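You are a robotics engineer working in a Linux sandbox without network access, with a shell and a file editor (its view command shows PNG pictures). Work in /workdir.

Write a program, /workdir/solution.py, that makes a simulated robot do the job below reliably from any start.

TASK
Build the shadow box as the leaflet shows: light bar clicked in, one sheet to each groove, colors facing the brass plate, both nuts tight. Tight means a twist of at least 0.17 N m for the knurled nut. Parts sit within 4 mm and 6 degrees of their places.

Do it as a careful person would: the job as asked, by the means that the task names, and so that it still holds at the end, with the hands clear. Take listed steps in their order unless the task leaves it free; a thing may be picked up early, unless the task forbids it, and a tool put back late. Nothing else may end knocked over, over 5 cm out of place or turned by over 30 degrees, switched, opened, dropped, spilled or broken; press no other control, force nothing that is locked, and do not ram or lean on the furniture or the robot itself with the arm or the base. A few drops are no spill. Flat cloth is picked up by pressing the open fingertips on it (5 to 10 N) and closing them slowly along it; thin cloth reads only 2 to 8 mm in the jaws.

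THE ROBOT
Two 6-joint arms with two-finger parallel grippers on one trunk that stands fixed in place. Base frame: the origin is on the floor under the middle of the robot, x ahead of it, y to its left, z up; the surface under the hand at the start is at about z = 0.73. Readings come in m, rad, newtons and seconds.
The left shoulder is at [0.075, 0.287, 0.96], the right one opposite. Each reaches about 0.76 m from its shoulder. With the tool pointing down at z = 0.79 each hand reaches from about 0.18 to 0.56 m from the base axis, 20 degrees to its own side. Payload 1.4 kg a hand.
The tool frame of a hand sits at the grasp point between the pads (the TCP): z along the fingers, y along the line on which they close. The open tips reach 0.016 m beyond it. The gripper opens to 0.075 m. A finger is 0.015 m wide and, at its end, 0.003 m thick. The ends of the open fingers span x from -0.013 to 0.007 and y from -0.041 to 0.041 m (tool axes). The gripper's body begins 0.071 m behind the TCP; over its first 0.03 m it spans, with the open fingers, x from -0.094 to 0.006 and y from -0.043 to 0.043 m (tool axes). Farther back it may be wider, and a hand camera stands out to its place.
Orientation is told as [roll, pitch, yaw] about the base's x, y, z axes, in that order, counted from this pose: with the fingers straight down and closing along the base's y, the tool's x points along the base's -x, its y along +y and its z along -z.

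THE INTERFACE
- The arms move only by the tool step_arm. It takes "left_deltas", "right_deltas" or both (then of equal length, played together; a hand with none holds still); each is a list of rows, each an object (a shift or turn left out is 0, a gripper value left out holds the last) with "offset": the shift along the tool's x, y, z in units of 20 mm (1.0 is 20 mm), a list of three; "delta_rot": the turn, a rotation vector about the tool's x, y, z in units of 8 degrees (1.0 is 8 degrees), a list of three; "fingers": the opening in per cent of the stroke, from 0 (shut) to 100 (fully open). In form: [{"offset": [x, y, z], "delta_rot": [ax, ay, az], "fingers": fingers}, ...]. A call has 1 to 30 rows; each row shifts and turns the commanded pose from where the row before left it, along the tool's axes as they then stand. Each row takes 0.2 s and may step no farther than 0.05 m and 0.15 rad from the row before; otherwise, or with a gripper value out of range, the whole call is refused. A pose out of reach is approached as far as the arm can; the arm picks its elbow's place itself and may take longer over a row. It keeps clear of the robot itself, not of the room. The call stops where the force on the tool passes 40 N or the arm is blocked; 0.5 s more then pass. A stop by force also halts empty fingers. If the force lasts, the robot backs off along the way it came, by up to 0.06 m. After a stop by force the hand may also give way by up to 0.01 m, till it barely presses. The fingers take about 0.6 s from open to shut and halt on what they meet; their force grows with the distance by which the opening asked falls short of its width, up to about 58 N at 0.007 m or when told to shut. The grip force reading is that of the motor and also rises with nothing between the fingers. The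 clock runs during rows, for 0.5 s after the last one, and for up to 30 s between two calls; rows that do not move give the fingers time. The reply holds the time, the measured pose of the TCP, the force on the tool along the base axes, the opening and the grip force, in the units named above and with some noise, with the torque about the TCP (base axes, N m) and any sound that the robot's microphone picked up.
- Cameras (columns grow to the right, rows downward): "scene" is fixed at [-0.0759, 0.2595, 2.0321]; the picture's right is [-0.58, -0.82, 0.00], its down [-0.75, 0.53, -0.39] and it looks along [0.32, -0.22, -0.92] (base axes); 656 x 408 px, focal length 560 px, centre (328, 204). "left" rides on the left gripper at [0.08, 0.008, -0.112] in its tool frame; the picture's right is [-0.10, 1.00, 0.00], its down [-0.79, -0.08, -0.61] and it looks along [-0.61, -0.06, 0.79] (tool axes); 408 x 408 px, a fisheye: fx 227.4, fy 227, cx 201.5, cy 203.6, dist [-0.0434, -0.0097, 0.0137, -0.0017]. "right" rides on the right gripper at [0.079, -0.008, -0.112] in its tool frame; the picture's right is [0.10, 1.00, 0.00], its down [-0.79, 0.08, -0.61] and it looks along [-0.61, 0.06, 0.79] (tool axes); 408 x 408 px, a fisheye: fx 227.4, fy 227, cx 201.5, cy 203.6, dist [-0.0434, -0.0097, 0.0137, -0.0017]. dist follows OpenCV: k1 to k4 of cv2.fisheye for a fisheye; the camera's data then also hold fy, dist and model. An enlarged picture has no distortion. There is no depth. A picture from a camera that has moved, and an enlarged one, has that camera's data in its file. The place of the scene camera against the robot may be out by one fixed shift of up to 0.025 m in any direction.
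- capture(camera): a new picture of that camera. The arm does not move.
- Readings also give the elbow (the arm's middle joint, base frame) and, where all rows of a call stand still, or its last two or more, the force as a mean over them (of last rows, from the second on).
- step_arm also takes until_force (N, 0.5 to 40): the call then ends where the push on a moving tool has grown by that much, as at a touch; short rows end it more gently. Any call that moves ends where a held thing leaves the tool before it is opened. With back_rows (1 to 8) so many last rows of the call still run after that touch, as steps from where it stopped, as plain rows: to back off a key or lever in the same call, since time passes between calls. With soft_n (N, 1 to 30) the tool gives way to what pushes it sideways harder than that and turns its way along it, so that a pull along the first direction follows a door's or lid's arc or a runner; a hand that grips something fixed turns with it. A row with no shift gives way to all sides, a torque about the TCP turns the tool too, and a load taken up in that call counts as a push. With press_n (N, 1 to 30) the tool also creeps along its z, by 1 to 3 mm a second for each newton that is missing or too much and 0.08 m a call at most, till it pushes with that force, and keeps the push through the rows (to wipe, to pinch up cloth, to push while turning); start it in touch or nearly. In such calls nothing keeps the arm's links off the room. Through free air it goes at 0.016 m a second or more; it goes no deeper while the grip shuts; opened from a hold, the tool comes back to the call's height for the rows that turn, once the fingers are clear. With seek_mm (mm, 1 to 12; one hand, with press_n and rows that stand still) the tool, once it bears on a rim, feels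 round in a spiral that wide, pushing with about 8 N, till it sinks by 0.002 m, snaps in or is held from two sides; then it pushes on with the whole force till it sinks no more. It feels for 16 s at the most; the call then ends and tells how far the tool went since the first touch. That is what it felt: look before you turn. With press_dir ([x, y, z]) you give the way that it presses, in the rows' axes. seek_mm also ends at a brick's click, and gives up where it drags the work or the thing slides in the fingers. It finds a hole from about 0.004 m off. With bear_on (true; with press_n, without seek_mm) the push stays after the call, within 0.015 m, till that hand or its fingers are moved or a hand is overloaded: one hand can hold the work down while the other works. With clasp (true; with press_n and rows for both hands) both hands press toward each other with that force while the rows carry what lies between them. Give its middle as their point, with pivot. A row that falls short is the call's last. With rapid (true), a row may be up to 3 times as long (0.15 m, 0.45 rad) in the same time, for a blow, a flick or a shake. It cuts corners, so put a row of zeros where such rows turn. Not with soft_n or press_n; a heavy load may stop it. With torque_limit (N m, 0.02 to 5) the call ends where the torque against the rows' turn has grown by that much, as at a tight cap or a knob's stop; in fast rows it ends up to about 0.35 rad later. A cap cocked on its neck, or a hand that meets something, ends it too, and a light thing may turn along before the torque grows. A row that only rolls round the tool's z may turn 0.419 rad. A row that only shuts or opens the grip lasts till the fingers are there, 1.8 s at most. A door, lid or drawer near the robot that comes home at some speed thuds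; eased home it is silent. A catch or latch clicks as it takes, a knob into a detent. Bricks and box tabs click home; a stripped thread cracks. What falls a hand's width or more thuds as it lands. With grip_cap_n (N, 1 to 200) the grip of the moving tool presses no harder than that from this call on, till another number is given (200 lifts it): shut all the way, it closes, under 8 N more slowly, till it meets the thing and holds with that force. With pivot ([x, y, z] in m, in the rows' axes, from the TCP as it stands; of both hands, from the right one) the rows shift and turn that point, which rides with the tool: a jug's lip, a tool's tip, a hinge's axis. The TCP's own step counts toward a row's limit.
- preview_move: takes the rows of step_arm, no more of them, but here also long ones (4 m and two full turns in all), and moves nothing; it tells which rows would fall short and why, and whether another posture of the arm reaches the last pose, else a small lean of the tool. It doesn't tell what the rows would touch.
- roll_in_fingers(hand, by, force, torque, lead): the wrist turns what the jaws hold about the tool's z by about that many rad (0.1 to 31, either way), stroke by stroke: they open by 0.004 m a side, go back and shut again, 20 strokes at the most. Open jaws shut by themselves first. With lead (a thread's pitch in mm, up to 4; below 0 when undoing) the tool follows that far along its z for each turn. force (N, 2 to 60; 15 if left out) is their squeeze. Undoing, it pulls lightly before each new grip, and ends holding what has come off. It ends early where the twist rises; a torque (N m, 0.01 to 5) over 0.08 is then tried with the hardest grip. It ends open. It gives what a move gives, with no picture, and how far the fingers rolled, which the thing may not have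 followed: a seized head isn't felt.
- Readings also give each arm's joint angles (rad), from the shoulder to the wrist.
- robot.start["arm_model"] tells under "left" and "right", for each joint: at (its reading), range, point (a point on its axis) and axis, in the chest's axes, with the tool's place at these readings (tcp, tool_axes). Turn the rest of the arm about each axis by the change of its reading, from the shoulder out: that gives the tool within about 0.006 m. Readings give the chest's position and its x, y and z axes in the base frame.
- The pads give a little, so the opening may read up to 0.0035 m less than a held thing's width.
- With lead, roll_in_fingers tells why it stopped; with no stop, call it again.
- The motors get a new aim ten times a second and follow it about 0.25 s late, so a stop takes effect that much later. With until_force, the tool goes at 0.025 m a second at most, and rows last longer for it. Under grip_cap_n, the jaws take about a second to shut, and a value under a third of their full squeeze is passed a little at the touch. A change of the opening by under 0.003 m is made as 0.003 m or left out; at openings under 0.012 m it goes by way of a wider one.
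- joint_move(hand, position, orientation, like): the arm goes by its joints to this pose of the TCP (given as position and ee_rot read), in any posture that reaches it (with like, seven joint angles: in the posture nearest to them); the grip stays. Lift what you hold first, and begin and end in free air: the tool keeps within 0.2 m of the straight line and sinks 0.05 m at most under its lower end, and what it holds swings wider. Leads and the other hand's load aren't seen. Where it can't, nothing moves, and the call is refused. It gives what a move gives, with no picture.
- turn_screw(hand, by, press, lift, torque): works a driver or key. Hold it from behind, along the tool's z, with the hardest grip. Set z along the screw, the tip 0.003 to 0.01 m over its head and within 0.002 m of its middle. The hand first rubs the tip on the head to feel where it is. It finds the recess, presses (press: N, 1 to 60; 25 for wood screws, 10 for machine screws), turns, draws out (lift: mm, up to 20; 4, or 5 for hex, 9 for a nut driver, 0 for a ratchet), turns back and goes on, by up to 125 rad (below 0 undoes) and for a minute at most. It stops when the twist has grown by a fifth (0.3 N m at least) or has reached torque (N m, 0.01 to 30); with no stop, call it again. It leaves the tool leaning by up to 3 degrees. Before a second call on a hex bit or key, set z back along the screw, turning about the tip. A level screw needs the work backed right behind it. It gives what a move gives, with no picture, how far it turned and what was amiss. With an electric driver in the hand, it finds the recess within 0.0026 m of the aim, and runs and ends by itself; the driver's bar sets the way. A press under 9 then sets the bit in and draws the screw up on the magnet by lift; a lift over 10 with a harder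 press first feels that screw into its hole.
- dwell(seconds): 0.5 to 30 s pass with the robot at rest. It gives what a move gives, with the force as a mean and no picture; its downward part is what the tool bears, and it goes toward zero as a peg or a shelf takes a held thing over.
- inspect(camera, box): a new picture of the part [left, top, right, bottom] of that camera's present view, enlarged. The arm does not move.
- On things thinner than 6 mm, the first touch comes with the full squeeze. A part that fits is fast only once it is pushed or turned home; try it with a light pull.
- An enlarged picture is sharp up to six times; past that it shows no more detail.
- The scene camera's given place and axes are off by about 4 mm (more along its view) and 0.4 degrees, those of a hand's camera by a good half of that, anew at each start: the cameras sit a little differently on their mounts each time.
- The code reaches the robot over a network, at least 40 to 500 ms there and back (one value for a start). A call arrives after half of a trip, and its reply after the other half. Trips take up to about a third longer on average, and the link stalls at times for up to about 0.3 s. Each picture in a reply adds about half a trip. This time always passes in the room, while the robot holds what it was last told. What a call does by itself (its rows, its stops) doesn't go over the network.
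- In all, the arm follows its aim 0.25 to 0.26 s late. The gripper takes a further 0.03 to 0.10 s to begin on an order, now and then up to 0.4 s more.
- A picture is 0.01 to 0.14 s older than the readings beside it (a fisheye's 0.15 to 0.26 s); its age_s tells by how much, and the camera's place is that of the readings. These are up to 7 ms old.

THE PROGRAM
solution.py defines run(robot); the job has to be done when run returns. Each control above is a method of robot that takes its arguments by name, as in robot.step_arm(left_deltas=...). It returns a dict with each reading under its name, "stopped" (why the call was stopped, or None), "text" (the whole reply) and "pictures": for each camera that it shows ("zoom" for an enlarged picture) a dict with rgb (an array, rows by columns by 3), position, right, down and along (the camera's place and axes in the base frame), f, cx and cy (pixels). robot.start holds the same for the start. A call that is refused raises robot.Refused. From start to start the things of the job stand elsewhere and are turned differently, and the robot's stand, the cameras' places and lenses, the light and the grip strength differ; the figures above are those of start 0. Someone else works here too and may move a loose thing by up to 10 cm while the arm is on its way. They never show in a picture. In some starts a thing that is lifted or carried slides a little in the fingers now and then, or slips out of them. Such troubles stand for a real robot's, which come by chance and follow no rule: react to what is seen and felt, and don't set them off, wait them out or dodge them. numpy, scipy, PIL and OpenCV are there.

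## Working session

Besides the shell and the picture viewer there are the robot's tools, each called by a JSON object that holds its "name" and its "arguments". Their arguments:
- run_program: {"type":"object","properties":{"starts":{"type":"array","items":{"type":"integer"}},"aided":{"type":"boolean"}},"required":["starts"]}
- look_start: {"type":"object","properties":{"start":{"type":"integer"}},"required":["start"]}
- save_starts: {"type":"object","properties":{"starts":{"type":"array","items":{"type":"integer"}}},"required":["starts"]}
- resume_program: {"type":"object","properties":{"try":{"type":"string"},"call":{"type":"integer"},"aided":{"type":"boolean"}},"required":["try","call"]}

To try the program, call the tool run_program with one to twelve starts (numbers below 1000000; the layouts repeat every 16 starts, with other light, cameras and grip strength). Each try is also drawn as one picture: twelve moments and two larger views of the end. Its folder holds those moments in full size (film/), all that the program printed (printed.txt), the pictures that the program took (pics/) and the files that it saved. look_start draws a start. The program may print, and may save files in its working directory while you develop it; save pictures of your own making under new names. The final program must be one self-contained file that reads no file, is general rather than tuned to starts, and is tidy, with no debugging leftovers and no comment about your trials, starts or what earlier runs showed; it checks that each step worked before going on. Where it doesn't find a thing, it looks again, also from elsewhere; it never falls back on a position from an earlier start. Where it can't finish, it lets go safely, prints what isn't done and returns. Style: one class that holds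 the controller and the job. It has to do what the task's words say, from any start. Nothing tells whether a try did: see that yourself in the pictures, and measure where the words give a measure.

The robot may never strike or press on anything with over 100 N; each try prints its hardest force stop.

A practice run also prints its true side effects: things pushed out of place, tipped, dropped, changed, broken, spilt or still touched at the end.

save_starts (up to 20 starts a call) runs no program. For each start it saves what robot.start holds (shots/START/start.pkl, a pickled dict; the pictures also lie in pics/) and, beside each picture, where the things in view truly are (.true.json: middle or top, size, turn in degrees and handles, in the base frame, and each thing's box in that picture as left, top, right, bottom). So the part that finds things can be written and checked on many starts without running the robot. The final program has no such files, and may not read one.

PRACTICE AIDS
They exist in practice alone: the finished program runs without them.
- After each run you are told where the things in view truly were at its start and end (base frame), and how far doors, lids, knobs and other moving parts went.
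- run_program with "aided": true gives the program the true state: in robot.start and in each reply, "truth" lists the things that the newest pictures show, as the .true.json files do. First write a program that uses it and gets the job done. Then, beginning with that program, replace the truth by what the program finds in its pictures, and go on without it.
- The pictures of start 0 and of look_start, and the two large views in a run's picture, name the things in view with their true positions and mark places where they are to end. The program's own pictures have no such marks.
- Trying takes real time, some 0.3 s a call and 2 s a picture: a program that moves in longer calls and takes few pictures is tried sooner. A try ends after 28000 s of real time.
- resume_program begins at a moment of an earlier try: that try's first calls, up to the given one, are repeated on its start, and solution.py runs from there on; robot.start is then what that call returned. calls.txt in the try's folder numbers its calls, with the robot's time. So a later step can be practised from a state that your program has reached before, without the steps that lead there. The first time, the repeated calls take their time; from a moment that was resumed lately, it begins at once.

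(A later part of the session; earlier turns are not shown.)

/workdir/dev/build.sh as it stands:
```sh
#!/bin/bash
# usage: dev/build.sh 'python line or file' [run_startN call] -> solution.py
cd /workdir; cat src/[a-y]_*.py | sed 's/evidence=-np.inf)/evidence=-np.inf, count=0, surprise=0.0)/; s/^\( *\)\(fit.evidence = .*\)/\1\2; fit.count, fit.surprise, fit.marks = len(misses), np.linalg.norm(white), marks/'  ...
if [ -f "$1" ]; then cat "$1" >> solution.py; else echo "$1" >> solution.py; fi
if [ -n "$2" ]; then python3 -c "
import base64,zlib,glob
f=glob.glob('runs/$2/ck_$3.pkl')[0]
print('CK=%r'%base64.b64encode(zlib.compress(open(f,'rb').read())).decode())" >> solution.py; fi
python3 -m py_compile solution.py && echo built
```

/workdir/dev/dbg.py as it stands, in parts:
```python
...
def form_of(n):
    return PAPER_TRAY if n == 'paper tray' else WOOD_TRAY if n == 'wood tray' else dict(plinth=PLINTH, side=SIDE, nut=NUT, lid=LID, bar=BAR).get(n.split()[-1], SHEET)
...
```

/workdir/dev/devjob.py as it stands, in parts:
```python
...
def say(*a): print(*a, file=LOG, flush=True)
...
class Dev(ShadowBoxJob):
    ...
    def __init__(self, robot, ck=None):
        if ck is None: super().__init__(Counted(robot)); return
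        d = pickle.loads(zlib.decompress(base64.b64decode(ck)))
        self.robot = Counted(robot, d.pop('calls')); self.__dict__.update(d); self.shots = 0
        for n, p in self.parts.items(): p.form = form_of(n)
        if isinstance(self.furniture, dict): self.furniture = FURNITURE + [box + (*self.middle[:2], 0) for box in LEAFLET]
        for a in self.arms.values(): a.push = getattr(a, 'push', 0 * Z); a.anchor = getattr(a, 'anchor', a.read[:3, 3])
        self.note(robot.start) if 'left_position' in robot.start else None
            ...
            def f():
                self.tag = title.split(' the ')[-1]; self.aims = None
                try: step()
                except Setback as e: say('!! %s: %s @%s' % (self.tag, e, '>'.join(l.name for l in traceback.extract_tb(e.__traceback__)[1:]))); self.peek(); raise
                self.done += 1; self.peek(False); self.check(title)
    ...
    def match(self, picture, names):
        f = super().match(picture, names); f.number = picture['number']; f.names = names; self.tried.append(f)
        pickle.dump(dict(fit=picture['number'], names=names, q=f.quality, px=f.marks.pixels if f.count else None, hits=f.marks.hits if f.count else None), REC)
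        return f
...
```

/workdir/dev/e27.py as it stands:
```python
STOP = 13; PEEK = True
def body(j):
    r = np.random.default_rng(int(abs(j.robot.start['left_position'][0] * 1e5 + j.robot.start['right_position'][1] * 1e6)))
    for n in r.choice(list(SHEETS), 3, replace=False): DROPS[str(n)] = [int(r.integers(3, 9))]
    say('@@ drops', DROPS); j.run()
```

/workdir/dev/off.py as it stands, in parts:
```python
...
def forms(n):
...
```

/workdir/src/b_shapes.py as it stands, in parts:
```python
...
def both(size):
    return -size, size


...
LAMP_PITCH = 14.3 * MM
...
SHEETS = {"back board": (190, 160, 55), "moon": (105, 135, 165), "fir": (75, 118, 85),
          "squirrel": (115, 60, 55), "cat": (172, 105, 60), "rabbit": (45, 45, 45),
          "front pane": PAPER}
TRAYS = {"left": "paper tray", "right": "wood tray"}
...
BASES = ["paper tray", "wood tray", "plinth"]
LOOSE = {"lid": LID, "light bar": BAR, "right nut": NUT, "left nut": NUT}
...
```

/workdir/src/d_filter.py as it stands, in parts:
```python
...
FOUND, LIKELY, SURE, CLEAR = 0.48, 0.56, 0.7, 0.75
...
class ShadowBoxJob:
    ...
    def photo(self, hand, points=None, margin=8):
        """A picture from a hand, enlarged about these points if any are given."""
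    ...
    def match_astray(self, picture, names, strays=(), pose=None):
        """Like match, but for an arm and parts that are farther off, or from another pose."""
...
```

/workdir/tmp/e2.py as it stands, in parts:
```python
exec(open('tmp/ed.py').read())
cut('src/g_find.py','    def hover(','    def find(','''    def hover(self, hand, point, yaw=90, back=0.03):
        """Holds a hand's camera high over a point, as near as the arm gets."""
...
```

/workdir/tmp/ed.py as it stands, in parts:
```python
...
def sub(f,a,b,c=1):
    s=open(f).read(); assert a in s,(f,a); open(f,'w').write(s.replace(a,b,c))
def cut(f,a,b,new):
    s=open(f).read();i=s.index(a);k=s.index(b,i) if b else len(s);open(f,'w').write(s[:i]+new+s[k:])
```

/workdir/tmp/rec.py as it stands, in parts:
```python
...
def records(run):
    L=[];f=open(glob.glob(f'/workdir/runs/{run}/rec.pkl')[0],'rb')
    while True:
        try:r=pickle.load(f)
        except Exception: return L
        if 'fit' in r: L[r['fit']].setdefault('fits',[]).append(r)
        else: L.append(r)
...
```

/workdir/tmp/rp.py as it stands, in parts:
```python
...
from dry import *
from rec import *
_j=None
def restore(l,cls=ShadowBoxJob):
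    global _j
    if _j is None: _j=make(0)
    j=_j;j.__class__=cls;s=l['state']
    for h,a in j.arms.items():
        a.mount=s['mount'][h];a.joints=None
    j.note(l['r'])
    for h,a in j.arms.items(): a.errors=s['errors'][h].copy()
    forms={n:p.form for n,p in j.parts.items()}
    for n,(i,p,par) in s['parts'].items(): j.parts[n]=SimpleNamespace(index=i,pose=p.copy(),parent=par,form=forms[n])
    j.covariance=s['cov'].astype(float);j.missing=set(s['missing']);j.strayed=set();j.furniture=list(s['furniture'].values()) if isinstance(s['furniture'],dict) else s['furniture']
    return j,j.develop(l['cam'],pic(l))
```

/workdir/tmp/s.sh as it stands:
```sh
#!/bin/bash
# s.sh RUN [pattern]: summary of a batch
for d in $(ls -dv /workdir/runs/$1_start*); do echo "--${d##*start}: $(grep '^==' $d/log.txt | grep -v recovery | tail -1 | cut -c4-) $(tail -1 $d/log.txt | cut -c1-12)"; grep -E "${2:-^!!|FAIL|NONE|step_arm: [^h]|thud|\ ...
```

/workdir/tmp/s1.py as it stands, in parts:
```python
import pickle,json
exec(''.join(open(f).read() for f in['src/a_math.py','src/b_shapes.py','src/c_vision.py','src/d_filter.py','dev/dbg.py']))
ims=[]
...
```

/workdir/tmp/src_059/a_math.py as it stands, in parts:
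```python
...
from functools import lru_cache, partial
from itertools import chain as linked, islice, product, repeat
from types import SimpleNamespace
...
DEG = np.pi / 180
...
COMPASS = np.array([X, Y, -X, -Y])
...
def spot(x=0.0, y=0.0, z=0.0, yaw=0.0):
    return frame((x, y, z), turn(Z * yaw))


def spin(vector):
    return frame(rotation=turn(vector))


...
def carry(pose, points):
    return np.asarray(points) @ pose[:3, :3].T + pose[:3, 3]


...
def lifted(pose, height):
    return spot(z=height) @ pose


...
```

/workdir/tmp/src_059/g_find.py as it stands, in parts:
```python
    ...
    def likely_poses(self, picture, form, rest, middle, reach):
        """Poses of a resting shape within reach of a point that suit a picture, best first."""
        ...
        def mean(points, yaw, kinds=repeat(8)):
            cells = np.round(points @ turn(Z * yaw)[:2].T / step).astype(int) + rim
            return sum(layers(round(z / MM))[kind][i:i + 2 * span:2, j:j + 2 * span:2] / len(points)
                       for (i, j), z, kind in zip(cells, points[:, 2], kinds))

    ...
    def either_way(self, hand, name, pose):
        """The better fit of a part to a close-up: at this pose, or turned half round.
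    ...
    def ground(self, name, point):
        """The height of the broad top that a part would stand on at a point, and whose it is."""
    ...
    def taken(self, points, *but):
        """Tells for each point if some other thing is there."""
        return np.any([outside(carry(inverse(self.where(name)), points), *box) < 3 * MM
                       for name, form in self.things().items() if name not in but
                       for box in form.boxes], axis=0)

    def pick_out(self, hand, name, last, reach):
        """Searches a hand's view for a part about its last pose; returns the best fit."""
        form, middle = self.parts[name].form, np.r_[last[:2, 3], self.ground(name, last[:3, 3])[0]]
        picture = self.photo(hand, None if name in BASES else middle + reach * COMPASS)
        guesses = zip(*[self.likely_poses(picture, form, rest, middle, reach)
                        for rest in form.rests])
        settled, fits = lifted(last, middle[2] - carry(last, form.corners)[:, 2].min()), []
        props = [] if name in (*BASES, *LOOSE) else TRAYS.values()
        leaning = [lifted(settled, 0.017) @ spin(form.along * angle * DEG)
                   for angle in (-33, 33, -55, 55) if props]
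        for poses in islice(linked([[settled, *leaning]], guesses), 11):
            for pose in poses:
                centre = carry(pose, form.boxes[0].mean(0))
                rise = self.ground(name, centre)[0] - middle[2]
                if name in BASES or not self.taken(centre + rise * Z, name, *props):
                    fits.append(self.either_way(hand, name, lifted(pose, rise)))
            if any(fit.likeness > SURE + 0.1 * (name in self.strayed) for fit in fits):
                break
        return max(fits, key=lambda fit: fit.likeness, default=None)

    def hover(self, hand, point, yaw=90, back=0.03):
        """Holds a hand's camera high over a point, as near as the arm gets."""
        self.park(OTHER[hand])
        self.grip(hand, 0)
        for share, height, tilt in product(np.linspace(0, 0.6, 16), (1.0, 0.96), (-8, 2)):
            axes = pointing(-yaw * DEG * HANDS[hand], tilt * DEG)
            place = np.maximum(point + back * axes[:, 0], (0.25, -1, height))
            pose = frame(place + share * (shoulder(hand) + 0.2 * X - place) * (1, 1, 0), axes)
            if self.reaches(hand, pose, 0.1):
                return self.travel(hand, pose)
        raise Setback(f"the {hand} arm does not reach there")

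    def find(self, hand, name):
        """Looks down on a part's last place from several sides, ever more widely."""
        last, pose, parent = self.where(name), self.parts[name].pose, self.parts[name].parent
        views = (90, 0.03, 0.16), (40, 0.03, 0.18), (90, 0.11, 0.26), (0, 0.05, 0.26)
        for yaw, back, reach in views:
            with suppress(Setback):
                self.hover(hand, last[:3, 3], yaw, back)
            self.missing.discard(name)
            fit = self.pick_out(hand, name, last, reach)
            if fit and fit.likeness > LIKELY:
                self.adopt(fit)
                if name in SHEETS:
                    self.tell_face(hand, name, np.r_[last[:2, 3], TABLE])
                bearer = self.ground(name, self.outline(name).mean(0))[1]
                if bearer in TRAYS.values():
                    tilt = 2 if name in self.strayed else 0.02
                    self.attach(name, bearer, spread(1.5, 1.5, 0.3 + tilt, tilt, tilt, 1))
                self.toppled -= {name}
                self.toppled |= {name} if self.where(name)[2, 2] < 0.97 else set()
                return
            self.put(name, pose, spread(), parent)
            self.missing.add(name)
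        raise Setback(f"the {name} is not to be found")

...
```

{"name": "resume_program", "arguments": {"try": "059_start66", "call": 596, "aided": true}}

```text
start 66: the program ran to its end; ended at 1249 s after 292 calls; force stops 0; side effects: none; picture: runs/063_start66/film.png
truly, at the start (base frame, m): shadow box plinth middle [0.332, -0.071, 0.813], turned -37.0 degrees; grooved side middle [0.285, 0.146, 0.801], turned -90.0 degrees; grooved side middle [0.435, 0.145, 0.801], turned -90.0 degrees; rabbit paper-cut middle [0.362, 0.278, 0.791], turned -90.0 degrees; cat paper-cut middle [0.486, 0.278, 0.791], turned -90.0 degrees; squirrel paper-cut middle [0.239, 0.279, 0.791], turned -90.0 degrees; fir paper-cut middle [0.423, 0.278, 0.791], turned -90.0 degrees; moon paper-cut middle [0.299, 0.278, 0.791], turned -90.0 degrees; front pane middle [0.431, -0.354, 0.791], turned -89.0 degrees; back board middle [0.481, -0.353, 0.791], turned -89.0 degrees; shadow box lid middle [0.272, -0.356, 0.753], turned -89.0 degrees; light bar middle [0.379, -0.355, 0.744], turned -89.0 degrees; knurled nut middle [0.44, -0.239, 0.742], turned 106.0 degrees; knurled nut middle [0.373, -0.256, 0.742], turned -40.0 degrees; woodwork tray middle [0.355, -0.355, 0.742], turned -89.0 degrees; paper-cut tray middle [0.36, 0.24, 0.742], turned -90.0 degrees
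truly, at the end (base frame, m): shadow box plinth middle [0.285, -0.035, 0.813], turned -92.0 degrees; grooved side middle [0.288, 0.043, 0.805], turned -92.0 degrees; grooved side middle [0.282, -0.113, 0.805], turned 87.0 degrees; rabbit paper-cut middle [0.257, -0.034, 0.813], turned -92.0 degrees; cat paper-cut middle [0.271, -0.036, 0.813], turned -92.0 degrees; squirrel paper-cut middle [0.285, -0.035, 0.813], turned -92.0 degrees; fir paper-cut middle [0.299, -0.036, 0.813], turned -92.0 degrees; moon paper-cut middle [0.313, -0.039, 0.813], turned -92.0 degrees; front pane middle [0.43, -0.362, 0.791], turned -89.0 degrees; back board middle [0.327, -0.037, 0.813], turned -92.0 degrees; shadow box lid middle [0.271, -0.357, 0.753], turned -89.0 degrees; light bar middle [0.32, -0.037, 0.762], turned 88.0 degrees; knurled nut middle [0.44, -0.24, 0.742], turned 106.0 degrees; knurled nut middle [0.373, -0.256, 0.742], turned -40.0 degrees; woodwork tray middle [0.354, -0.355, 0.742], turned -89.0 degrees; paper-cut tray middle [0.36, 0.24, 0.742], turned -90.0 degrees
```

```bash
cd /workdir; for d in runs/06[1-3]_start*; do echo $d; grep "@@\|ERROR" $d/log.txt | sed 's/  */ /g; s/\[ /[/g' | cut -c1-260; done
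```

```text
runs/061_start65
@@ 90 -0.05 53 0:0.65/75 [464 346 789] t1 7:0.61/80 [518 361 732] t85 16:0.61/19 [346 352 758] t69 29:0.59/34 [495 383 737] t88
@@ 65 -0.03 98 13:0.66/57 [460 360 752] t89 2:0.60/92 [440 351 801] t31 14:0.59/31 [460 360 751] t87 0:0.58/65 [465 351 791] t3
@@ 50 -0.03 104 0:0.84/94 [465 346 792] t4 2:0.57/81 [440 349 804] t33 4:0.40/11 [446 351 795] t43 1:0.40/1 [521 356 801] t35
@@ 115 -0.03 159 5:0.69/57 [507 359 763] t89 31:0.63/53 [374 378 742] t89 20:0.61/70 [398 355 761] t88 32:0.61/48 [373 379 740] t88
@@ 20 0.05 214 0:0.77/93 [465 345 792] t3 34:0.64/39 [426 378 762] t89 5:0.61/40 [459 359 750] t84 18:0.58/30 [453 356 746] t75
@@ truth [([0.459, 0.349, 0.791], 4)]
runs/062_start64
@@ 90 -0.05 52 2:0.67/73 [242 276 804] t39 4:0.64/52 [244 275 799] t36 29:0.59/41 [252 314 737] t89 19:0.59/47 [333 291 744] t89
@@ 65 -0.03 106 2:0.71/77 [243 274 802] t38 52:0.64/57 [243 275 796] t36 20:0.63/58 [221 289 758] t88 8:0.62/55 [327 288 760] t63
@@ 50 -0.03 157 27:0.75/89 [241 274 800] t38 2:0.74/85 [244 274 799] t36 5:0.66/57 [221 288 760] t88 19:0.65/51 [334 291 736] t90
@@ 115 -0.03 205 2:0.73/64 [245 274 801] t39 6:0.58/34 [224 291 738] t90 17:0.55/28 [225 290 750] t89 5:0.54/34 [255 309 749] t89
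@@ 20 0.05 211 2:0.83/95 [241 273 802] t37 3:0.42/32 [326 285 776] t54 4:0.41/11 [227 278 783] t61 0:0.40/16 [289 283 792] t8
@@ truth [([0.243, 0.275, 0.798], 37)]
runs/063_start66
@@ 90 -0.05 55 29:0.53/35 [416 -415 753] t88 34:0.53/40 [284 -322 774] t86 31:0.53/62 [350 -416 750] t81 0:0.52/74 [430 -347 792] t3
@@ 65 -0.03 110 0:0.65/100 [429 -357 791] t4 43:0.53/57 [408 -246 776] t27 38:0.52/62 [373 -247 777] t27 36:0.51/15 [353 -295 747] t80
@@ 50 -0.03 166 0:0.61/32 [430 -356 796] t6 16:0.49/14 [362 -285 736] t90 11:0.47/8 [383 -312 742] t88 6:0.46/5 [383 -306 736] t90
@@ 115 -0.03 222 10:0.53/26 [417 -424 752] t88 25:0.48/23 [457 -400 757] t89 5:0.48/37 [366 -398 754] t90 35:0.48/20 [437 -420 761] t88
@@ 20 0.05 278 10:0.53/30 [409 -420 770] t84 6:0.47/11 [409 -283 735] t90 25:0.45/36 [387 -314 755] t90 23:0.44/45 [410 -417 756] t71
@@ truth [([0.43, -0.362, 0.791], 3)]
```

```bash
cd /workdir && for d in 058_start61 059_start66 059_start69; do echo $d; grep -E "pick.*(moon|fir|cat|rabbit|squirrel|pane|board) at" runs/$d/log.txt | python3 -c "
import sys,re
for l in sys.stdin:
    v=[float(x) for x in re.findall(r' (0\.\d\d)',l)];o=sorted(range(len(v)),key=lambda k:-v[k])[:3];print(l.split(' 0.')[0],[(k,v[k]) for k in o],l.split()[-1])"; done;  grep -E "^!!|^==|DROPPED|truth#.*(paper-cut|tray)" runs/059_start69/log.txt | sed -n '/DROPPED/,$p' | sed 's/  */ /g' | cut -c1-120 | grep -v "truth#.* -90 0\]" | tail -32
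```

```text
058_start61
 pick[8] left squirrel at [282. 235. 756.] 90 [(5, 0.95), (7, 0.93), (8, 0.73)] 123
059_start66
 pick[91] right back board at [ 486. -346.  752.] -88 [(2, 0.65), (15, 0.6), (9, 0.58)] 88
 pick[184] left squirrel at [344. 286. 755.] -89 [(5, 0.94), (6, 0.94), (7, 0.66)] 113
 pick[294] right front pane at [ 447. -399.  768.] -89 [(15, 0.62), (25, 0.54), (0, 0.48)] 50
 pick[354] right front pane at [ 614. -448.  728.] -7 [(11, 0.94), (5, 0.46), (0, 0.42)] 101
059_start69
 pick[91] left moon at [303. 229. 754.] -90 [(1, 0.8), (2, 0.58), (4, 0.46)] 55
 pick[113] left fir at [426. 231. 753.] -88 [(1, 0.79), (16, 0.64), (8, 0.63)] 89
 pick[214] left rabbit at [480. 340. 752.] 2 [(10, 0.67), (25, 0.62), (31, 0.62)] 90
 pick[304] left rabbit at [467. 262. 738.] 91 [(39, 0.66), (6, 0.63), (31, 0.62)] 80
 truth#462 squirrel paper-cut [276 -82 932 -91 0]
 truth#466 squirrel paper-cut [275 -83 920 -91 0]
 truth#467 squirrel paper-cut [275 -83 910 -91 0]
 truth#468 squirrel paper-cut [275 -83 888 -91 0]
 truth#469 squirrel paper-cut [275 -83 813 -91 0]
== slide in the squirrel: checkpoint 477 t=904 cpu=88
 truth#486 rabbit paper-cut [385 238 835 -88 18]
 truth#486 cat paper-cut [511 240 867 -88 11]
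 truth#486 paper-cut tray [401 203 787 -88 14]
!! cat: something holds the left arm back @fit_sheet>take>rise>glide>play>play
== before recovery (): checkpoint 487 t=924 cpu=90
 truth#488 rabbit paper-cut [391 240 835 -88 14]
 truth#488 cat paper-cut [519 243 860 -89 6]
 truth#488 paper-cut tray [402 209 783 -88 12]
 truth#490 rabbit paper-cut [396 252 791 -89 3]
 truth#490 cat paper-cut [261 -79 960 -91 2]
 truth#490 paper-cut tray [399 211 742 -89 0]
 truth#495 cat paper-cut [261 -82 935 -91 0]
 truth#499 cat paper-cut [261 -82 919 -91 0]
 truth#500 cat paper-cut [261 -83 912 -91 0]
 truth#501 cat paper-cut [262 -83 889 -91 0]
 truth#502 cat paper-cut [261 -83 813 -91 0]
== slide in the cat: checkpoint 510 t=975 cpu=100
!! rabbit: the rabbit is not where it was @fit_sheet>take>take_hold
== before recovery ('rabbit',): checkpoint 514 t=982 cpu=101
!! rabbit: the rabbit is not where it was @fit_sheet>take>take_hold
== before recovery ('rabbit',): checkpoint 526 t=1000 cpu=104
!! rabbit: the rabbit is not where it was @fit_sheet>take>set_right>take_up>take_hold
== before recovery ('rabbit',): checkpoint 601 t=1085 cpu=123
!! rabbit: the left arm does not reach there @fit_sheet>take>set_right>take_up>take_hold>glide>posture
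== before recovery (): checkpoint 676 t=1174 cpu=141
!! rabbit: the rabbit is not where it was @fit_sheet>take>set_right>take_up>take_hold
```

```bash
cd /workdir && cat > tmp/e1.py <<'EOF'
exec(open('/workdir/tmp/ed.py').read())
cut('src/g_find.py', '    def pick_out(', '    def hover(', '''    def near_guesses(self, name, last):
        """A part may have sunk straight down; a plate may be back in its rack, or lean there."""
        part, plate = self.parts[name], name not in (*BASES, *LOOSE)
        if plate and part.origin is not None and np.linalg.norm((part.origin - last)[:2, 3]) < 0.1:
            last = part.origin
        height = carry(last, part.form.corners)[:, 2].min() - self.ground(name, last[:3, 3])[0]
        return [lifted(last, -height)] + [
            lifted(last, 0.017 - height) @ spin(part.form.along * angle * DEG)
            for angle in (-33, 33, -55, 55) if plate]

    def pick_out(self, hand, name, last, reach):
        """Searches a hand's view for a part about its last pose; returns the best fit.

        A sheet that lies flat has to show very clearly, as a tray's edges can pass for it.
        """
        form, middle = self.parts[name].form, np.r_[last[:2, 3], self.ground(name, last[:3, 3])[0]]
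        picture = self.photo(hand, None if name in BASES else middle + reach * COMPASS)
        guesses = zip(*[self.likely_poses(picture, form, rest, middle, reach)
                        for rest in form.rests])
        props, fits = [] if name in LOOSE else TRAYS.values(), []
        for rank, poses in zip(range(11), linked([self.near_guesses(name, last)], guesses)):
            for pose in poses:
                centre = carry(pose, form.boxes[0].mean(0))
                rise = (self.ground(name, centre)[0] - middle[2]) * (rank > 0)
                if name in BASES or not self.taken(centre + rise * Z, name, *props):
                    fits.append(self.either_way(hand, name, lifted(pose, rise)))
                    fits[-1].likeness -= 0.2 * (rank > 0 and name in SHEETS)
            if any(fit.likeness > SURE + 0.1 * (name in self.strayed - SHEETS.keys())
                   for fit in fits):
                break
        return max(fits, key=lambda fit: fit.likeness, default=None)

''')
sub('src/g_find.py', '''        views = (90, 0.03, 0.16), (40, 0.03, 0.18), (90, 0.11, 0.26), (0, 0.05, 0.26)
        for yaw, back, reach in views:
            with suppress(Setback):
                self.hover(hand, last[:3, 3], yaw, back)
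''', '''        views = [(50, -0.03), (20, 0.05)] if name in SHEETS else [(90, 0.03), (40, 0.03)]
        for view, reach in zip(views + [(90, 0.11), (0, 0.05)], (0.16, 0.18, 0.26, 0.26)):
            with suppress(Setback):
                self.hover(hand, last[:3, 3], *view)
''')
sub('src/a_math.py', 'chain as linked, islice, product', 'chain as linked, product')
sub('dev/devjob.py', "for n, p in self.parts.items(): p.form = form_of(n)", "for n, p in self.parts.items(): p.form = form_of(n); p.origin = getattr(p, 'origin', None)")
sub('tmp/rp.py', "parent=par,form=forms[n])", "parent=par,form=forms[n],origin=None)")
sub('tmp/rp.py', "from rec import *", "from rec import *\nfrom itertools import islice")
EOF
python3 tmp/e1.py && grep -n islice src/*.py; cat > tmp/t9.py <<'EOF'
import sys;sys.path.insert(0,'/workdir/tmp')
from rp import *
# the bar: quality of the plain fit and of the two hops in recorded pictures
for run in sys.argv[1:]:
    L=records(run);out=[]
    for i,l in enumerate(L):
        if l['tag']=='light bar' and l.get('fits') and l['fits'][0]['names'][0]=='light bar' and len(out)<6:
            j,p=restore(l);names=l['fits'][0]['names'];part=j.parts['light bar']
            q=[j.match(p,names).quality]+[j.match_astray(p,names,[],part.pose@spot(h)).quality for h in both(LAMP_PITCH)]
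            out.append('%s %.2f(%+.2f)'%(l['cam'][0],q[0],max(q[1:])-q[0]))
    print(run,*out)
EOF
time python3 tmp/t9.py 059_start6{4,5,6,7,8,9} 053_start5{2,3,4,5,6,8,9}
```

```text
059_start64 r 0.77(+0.00) r 0.79(+0.15) r 0.74(+0.12) r 0.75(+0.14) r 0.75(+0.16) r 0.75(+0.15)
059_start65 r 0.70(+0.00) r 0.73(-0.11) l 0.80(-0.21) r 0.65(-0.12) l 0.78(-0.13) r 0.68(-0.21)
059_start66 r 0.75(+0.00) r 0.76(-0.11) l 0.84(-0.20) r 0.80(-0.16) l 0.77(-0.12) r 0.81(-0.15)
059_start67 r 0.83(-0.10) r 0.82(-0.10) l 0.83(-0.20) r 0.79(-0.16) l 0.81(-0.18) r 0.83(-0.15)
059_start68 r 0.83(+0.00) r 0.79(-0.09) l 0.67(-0.19) r 0.72(-0.13) l 0.72(-0.19) r 0.75(-0.16)
059_start69 r 0.89(-0.13) r 0.86(-0.11) l 0.82(-0.25) r 0.84(-0.13) l 0.83(-0.20) r 0.79(-0.11)
053_start52 r 0.77(+0.03) r 0.77(-0.11) l 0.44(+0.02) r 0.75(-0.08) l 0.75(-0.20) r 0.81(-0.13)
053_start53 r 0.84(-0.11) r 0.75(-0.11) l 0.81(-0.19) r 0.80(-0.13) l 0.84(-0.19) r 0.81(-0.16)
053_start54 r 0.85(-0.05) r 0.81(-0.11) l 0.78(-0.20) r 0.78(-0.14) l 0.82(-0.17) r 0.81(-0.18)
053_start55 r 0.83(-0.01) r 0.84(-0.10) l 0.79(-0.21) r 0.80(-0.14) l 0.83(-0.20) r 0.81(-0.18)
053_start56 r 0.87(-0.12) r 0.77(-0.11) l 0.77(-0.21) r 0.85(-0.13) l 0.74(-0.19) r 0.82(-0.14)
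053_start58 r 0.86(+0.00) r 0.79(-0.12) r 0.80(-0.09) r 0.80(-0.09)
053_start59 r 0.74(-0.10) r 0.74(-0.09) l 0.70(-0.34) r 0.80(-0.16) l 0.67(-0.24) l 0.71(-0.23)
real	0m18.551s
user	0m33.792s
sys	0m0.795s
```

```bash
cd /workdir && dev/build.sh dev/e27.py && python3 tmp/dry.py 3 2>&1 | tail -3
```

```text
built
3: rows 2913 43s
```

{"name": "run_program", "arguments": {"starts": [64], "aided": true}}

```text
start 64: the program ran to its end; ended at 1077 s after 568 calls; force stops 0; side effects: none; picture: runs/064_start64/film.png
truly, at the start (base frame, m): shadow box plinth middle [0.324, -0.066, 0.813], turned -170.0 degrees; grooved side middle [0.235, 0.145, 0.801], turned -90.0 degrees; grooved side middle [0.385, 0.145, 0.801], turned -90.0 degrees; rabbit paper-cut middle [0.312, 0.278, 0.791], turned -90.0 degrees; cat paper-cut middle [0.436, 0.278, 0.791], turned -90.0 degrees; squirrel paper-cut middle [0.188, 0.278, 0.791], turned -90.0 degrees; fir paper-cut middle [0.374, 0.278, 0.791], turned -90.0 degrees; moon paper-cut middle [0.249, 0.278, 0.791], turned -90.0 degrees; front pane middle [0.385, -0.33, 0.791], turned -92.0 degrees; back board middle [0.433, -0.332, 0.791], turned -92.0 degrees; shadow box lid middle [0.222, -0.324, 0.753], turned -92.0 degrees; light bar middle [0.329, -0.328, 0.744], turned -92.0 degrees; knurled nut middle [0.333, -0.227, 0.742], turned 88.0 degrees; knurled nut middle [0.326, -0.429, 0.742], turned 88.0 degrees; woodwork tray middle [0.305, -0.327, 0.742], turned -92.0 degrees; paper-cut tray middle [0.31, 0.24, 0.742], turned -90.0 degrees
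truly, at the end (base frame, m): shadow box plinth middle [0.296, -0.024, 0.813], turned -89.0 degrees; grooved side middle [0.295, 0.054, 0.805], turned -89.0 degrees; grooved side middle [0.296, -0.102, 0.805], turned 91.0 degrees; rabbit paper-cut middle [0.267, -0.023, 0.813], turned -89.0 degrees; cat paper-cut middle [0.282, -0.025, 0.813], turned -89.0 degrees; squirrel paper-cut middle [0.296, -0.023, 0.813], turned -89.0 degrees; fir paper-cut middle [0.31, -0.023, 0.813], turned -90.0 degrees; moon paper-cut middle [0.323, -0.022, 0.813], turned -90.0 degrees; front pane middle [0.254, -0.024, 0.813], turned -90.0 degrees; back board middle [0.338, -0.022, 0.813], turned -89.0 degrees; shadow box lid middle [0.222, -0.324, 0.753], turned -92.0 degrees; knurled nut middle [0.333, -0.227, 0.742], turned 88.0 degrees; knurled nut middle [0.326, -0.429, 0.742], turned 88.0 degrees; paper-cut tray middle [0.344, 0.236, 0.742], turned -81.0 degrees; woodwork tray middle [0.305, -0.327, 0.742], turned -92.0 degrees; shadow box leaflet middle [0.608, -0.153, 0.863], turned -87.0 degrees
Setback: the left arm has stopped: out of reach.
Setback: the left arm has stopped: out of reach.
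Setback: the squirrel is not where it was.
Setback: the left arm has stopped: out of reach.
The shadow box is built.
```

```bash
cd /workdir; N=20 W=170 tmp/s.sh 064 '^!!|DROPPED|pick.*(moon|fir|cat|rabbit|squirrel|pane|board)|@@'
```

```text
--64: slide in the front pane: checkpoint 568 t=1077 cpu=78 end t=1077
@@ drops {'fir': [8], 'cat': [4], 'moon': [3]}
 #273 DROPPED
!! moon: the left arm has stopped: out of reach @fit_sheet>take>rise>glide>play>play
 pick[92] left moon at [274. 276. 755.] -90 0.35 0.94 0.62 0.23 0.29 ev 78
 #347 DROPPED
!! fir: the left arm has stopped: out of reach @fit_sheet>take>rise>glide>play>play
 pick[114] left fir at [398. 279. 754.] -87 0.33 0.79 0.52 0.49 0.28 ev 57
!! squirrel: the squirrel is not where it was @fit_sheet>take>take_hold
 #463 DROPPED
!! cat: the left arm has stopped: out of reach @fit_sheet>take>rise>glide>play>play
 pick[147] left cat at [460. 286. 734.] -83 0.71 0.18 0.36 0.09 0.40 ev 77
```

```bash
cd /workdir && sed -n '/#347 DROPPED/,/squirrel is not/p' runs/064_start64/log.txt | grep -E "truth|^!!|pick|front|see|move|grip" | sed 's/  */ /g; s/\[ /[/g' | cut -c1-150 | head -42
```

```text
 move#347 left rows 15 at [399 282 962] lag [0. 0. 0. 0. 0. 0.] F [-0.4 0. -1. ] Tz 0.02 gap 0.0
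!! fir: the left arm has stopped: out of reach @fit_sheet>take>rise>glide>play>play
 truth#348 fir paper-cut [430 286 798 -86 37]
 ?? model off: wood tray [14. 6. 0.] fir [32. 9. -95.] front pane [16. 6. 0.] left nut [18. 8. 0.] right nut [13. 9. 0.] lid [14. 6. -0.]
 move#349 left rows 1 at [399 282 963] lag [0.1 -0. 0.2 -0. 0. 0. ] F [0.2 0.4 -1.2] Tz 0.01 gap 0.0
 move#350 left rows 6 at [400 282 988] lag [1.2 0.1 5.3 0. -0.4 -0.1] F [-1.5 -0.3 -1. ] Tz 0.01 gap 0.0
 move#351 right rows 1 at [210 -441 1022] lag [-0. 0.2 -0.2 0.1 0.1 0.1] F [0.4 0.3 0.5] Tz 0.01 gap 6.8
 grip left 0.0 -> 0.0 (44 N)
 move#353 left rows 12 at [420 255 966] lag [2.2 1.5 6.5 0.1 -1.3 0. ] F [-2.9 -0.2 -0.9] Tz 0.00 gap 0.0
 pick[114] left fir at [398. 279. 754.] -87 0.33 0.79 0.52 0.49 0.28 ev 57
 see[118] left q0.86 n168 s0.0 fir [-0.1 -0.1 -0. ] [0.01 -0. 0.07] 
 move#361 left rows 17 at [208 441 1019] lag [-1.6 0.7 -1.2 0.1 0.1 -0.2] F [1.8 0.4 1. ] Tz -0.02 gap 0.0
 grip left 75.0 -> 75.0 (0 N)
 move#363 left rows 14 at [396 271 894] lag [-2.2 0.7 -0.6 0.1 0.3 0.1] F [-1.1 0. -0.1] Tz 0.01 gap 75.0
 see[119] left q0.92 n159 s1.1 fir [2.1 -0.5 -0.6] [0.03 -0.03 -0.02] 
 front[119] fir -88.0 85/0.92
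 move#365 left rows 13 at [210 440 1020] lag [-0.3 -0.2 -0.1 -0.3 -0.1 -0.3] F [-0.4 -0.3 -2.7] Tz 0.02 gap 75.0
 grip left 18.0 -> 18.4 (0 N)
 move#367 left rows 22 at [412 371 805] lag [2.9 -1.3 1.1 -0.2 -0.1 -0. ] F [-1.2 -1.2 0.3] Tz 0.01 gap 18.4
 see[120] left q0.77 n225 s1.8 fir [0.7 -0.1 1.5] [-0.73 0.06 -0.02] 
 move#369 left rows 7 at [410 365 795] lag [1. 0.5 0.7 0.2 -0.3 0.1] F [-1.4 0.1 0.9] Tz -0.01 gap 18.4
 see[121] left q0.83 n220 s1.3 fir [0.6 0.4 0.9] [0.13 -0.02 -0.03] 
 move#371 left rows 8 at [407 351 778] lag [-0. 0. 0.5 0. 0.4 0. ] F [0. 0.6 0. ] Tz -0.02 gap 18.4
 truth#372 rabbit paper-cut [339 271 791 -81 0]
 truth#372 squirrel paper-cut [217 249 791 -81 0]
 truth#372 fir paper-cut [419 283 806 -81 20]
 truth#372 paper-cut tray [345 235 742 -82 0]
 grip left 0.0 -> 2.4 (58 N)
 move#373 left rows 1 at [401 349 781] lag [-0.7 0.4 0.6 -0.2 -1.8 -1.7] F [2. 2.5 1.5] Tz -0.64 gap 2.0
 truth#374 fir paper-cut [419 283 903 -78 19]
 move#374 left rows 13 at [400 349 879] lag [-1.3 0.2 -1.7 0.3 -0.1 -0.4] F [0. -0.6 -1.7] Tz -0.01 gap 1.5
 truth#375 fir paper-cut [382 10 1020 -108 19]
 move#375 left rows 12 at [411 71 1004] lag [-2.8 0.2 -2.2 0.1 0.1 -0.2] F [1.9 0.2 0. ] Tz 0.00 gap 1.5
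 grip right 20.0 -> 19.7 (0 N)
 move#377 right rows 21 at [319 -41 1137] lag [-1.4 1.4 -0.2 0.1 0.1 -0. ] F [-1.6 -2.1 -3.9] Tz 0.00 gap 19.7
 see[122] right q0.75 n197 s1.7 fir [-2.2 -1.9 1.7] [-0.36 -2.05 0.24] 
 move#379 right rows 9 at [326 -36 1119] lag [-1.8 -0.1 0.2 0.3 0.3 0.1] F [-0.1 1.8 1. ] Tz -0.04 gap 19.7
 see[123] right q0.76 n190 s0.8 fir [1. 1.9 0.5] [0.02 -0.07 -0.1 ] 
 move#381 right rows 9 at [339 -35 1092] lag [0.2 -0.4 -0.1 -0.1 0.2 -0.3] F [0. 1.7 1.4] Tz -0.04 gap 19.7
 see[124] right q0.81 n190 s1.3 fir [0.4 0.4 -0.2] [0.32 -0.06 -0.41] 
 move#383 right rows 8 at [345 -33 1071] lag [-0.8 0.5 0.1 0.1 0.3 0.2] F [0.7 1.7 1.3] Tz -0.06 gap 19.7
 grip right 0.0 -> 1.4 (57 N)
```

```bash
cd /workdir && cat > dev/e29.py <<'EOF'
PEEK = True
def body(j):
    r = np.random.default_rng(int(abs(j.robot.start['left_position'][0] * 1e5 + j.robot.start['right_position'][1] * 1e6)) + 1)
    for n in r.choice(list(SHEETS), 2, replace=False): DROPS[str(n)] = [int(r.integers(2, 9))]
    for n in r.choice(['left side', 'right side', 'left side', 'right side', *LOOSE], 1): DROPS[str(n)] = [int(r.integers(2, 6))]
    say('@@ drops', DROPS); j.run()
EOF
dev/build.sh dev/e29.py
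```

```text
built
```

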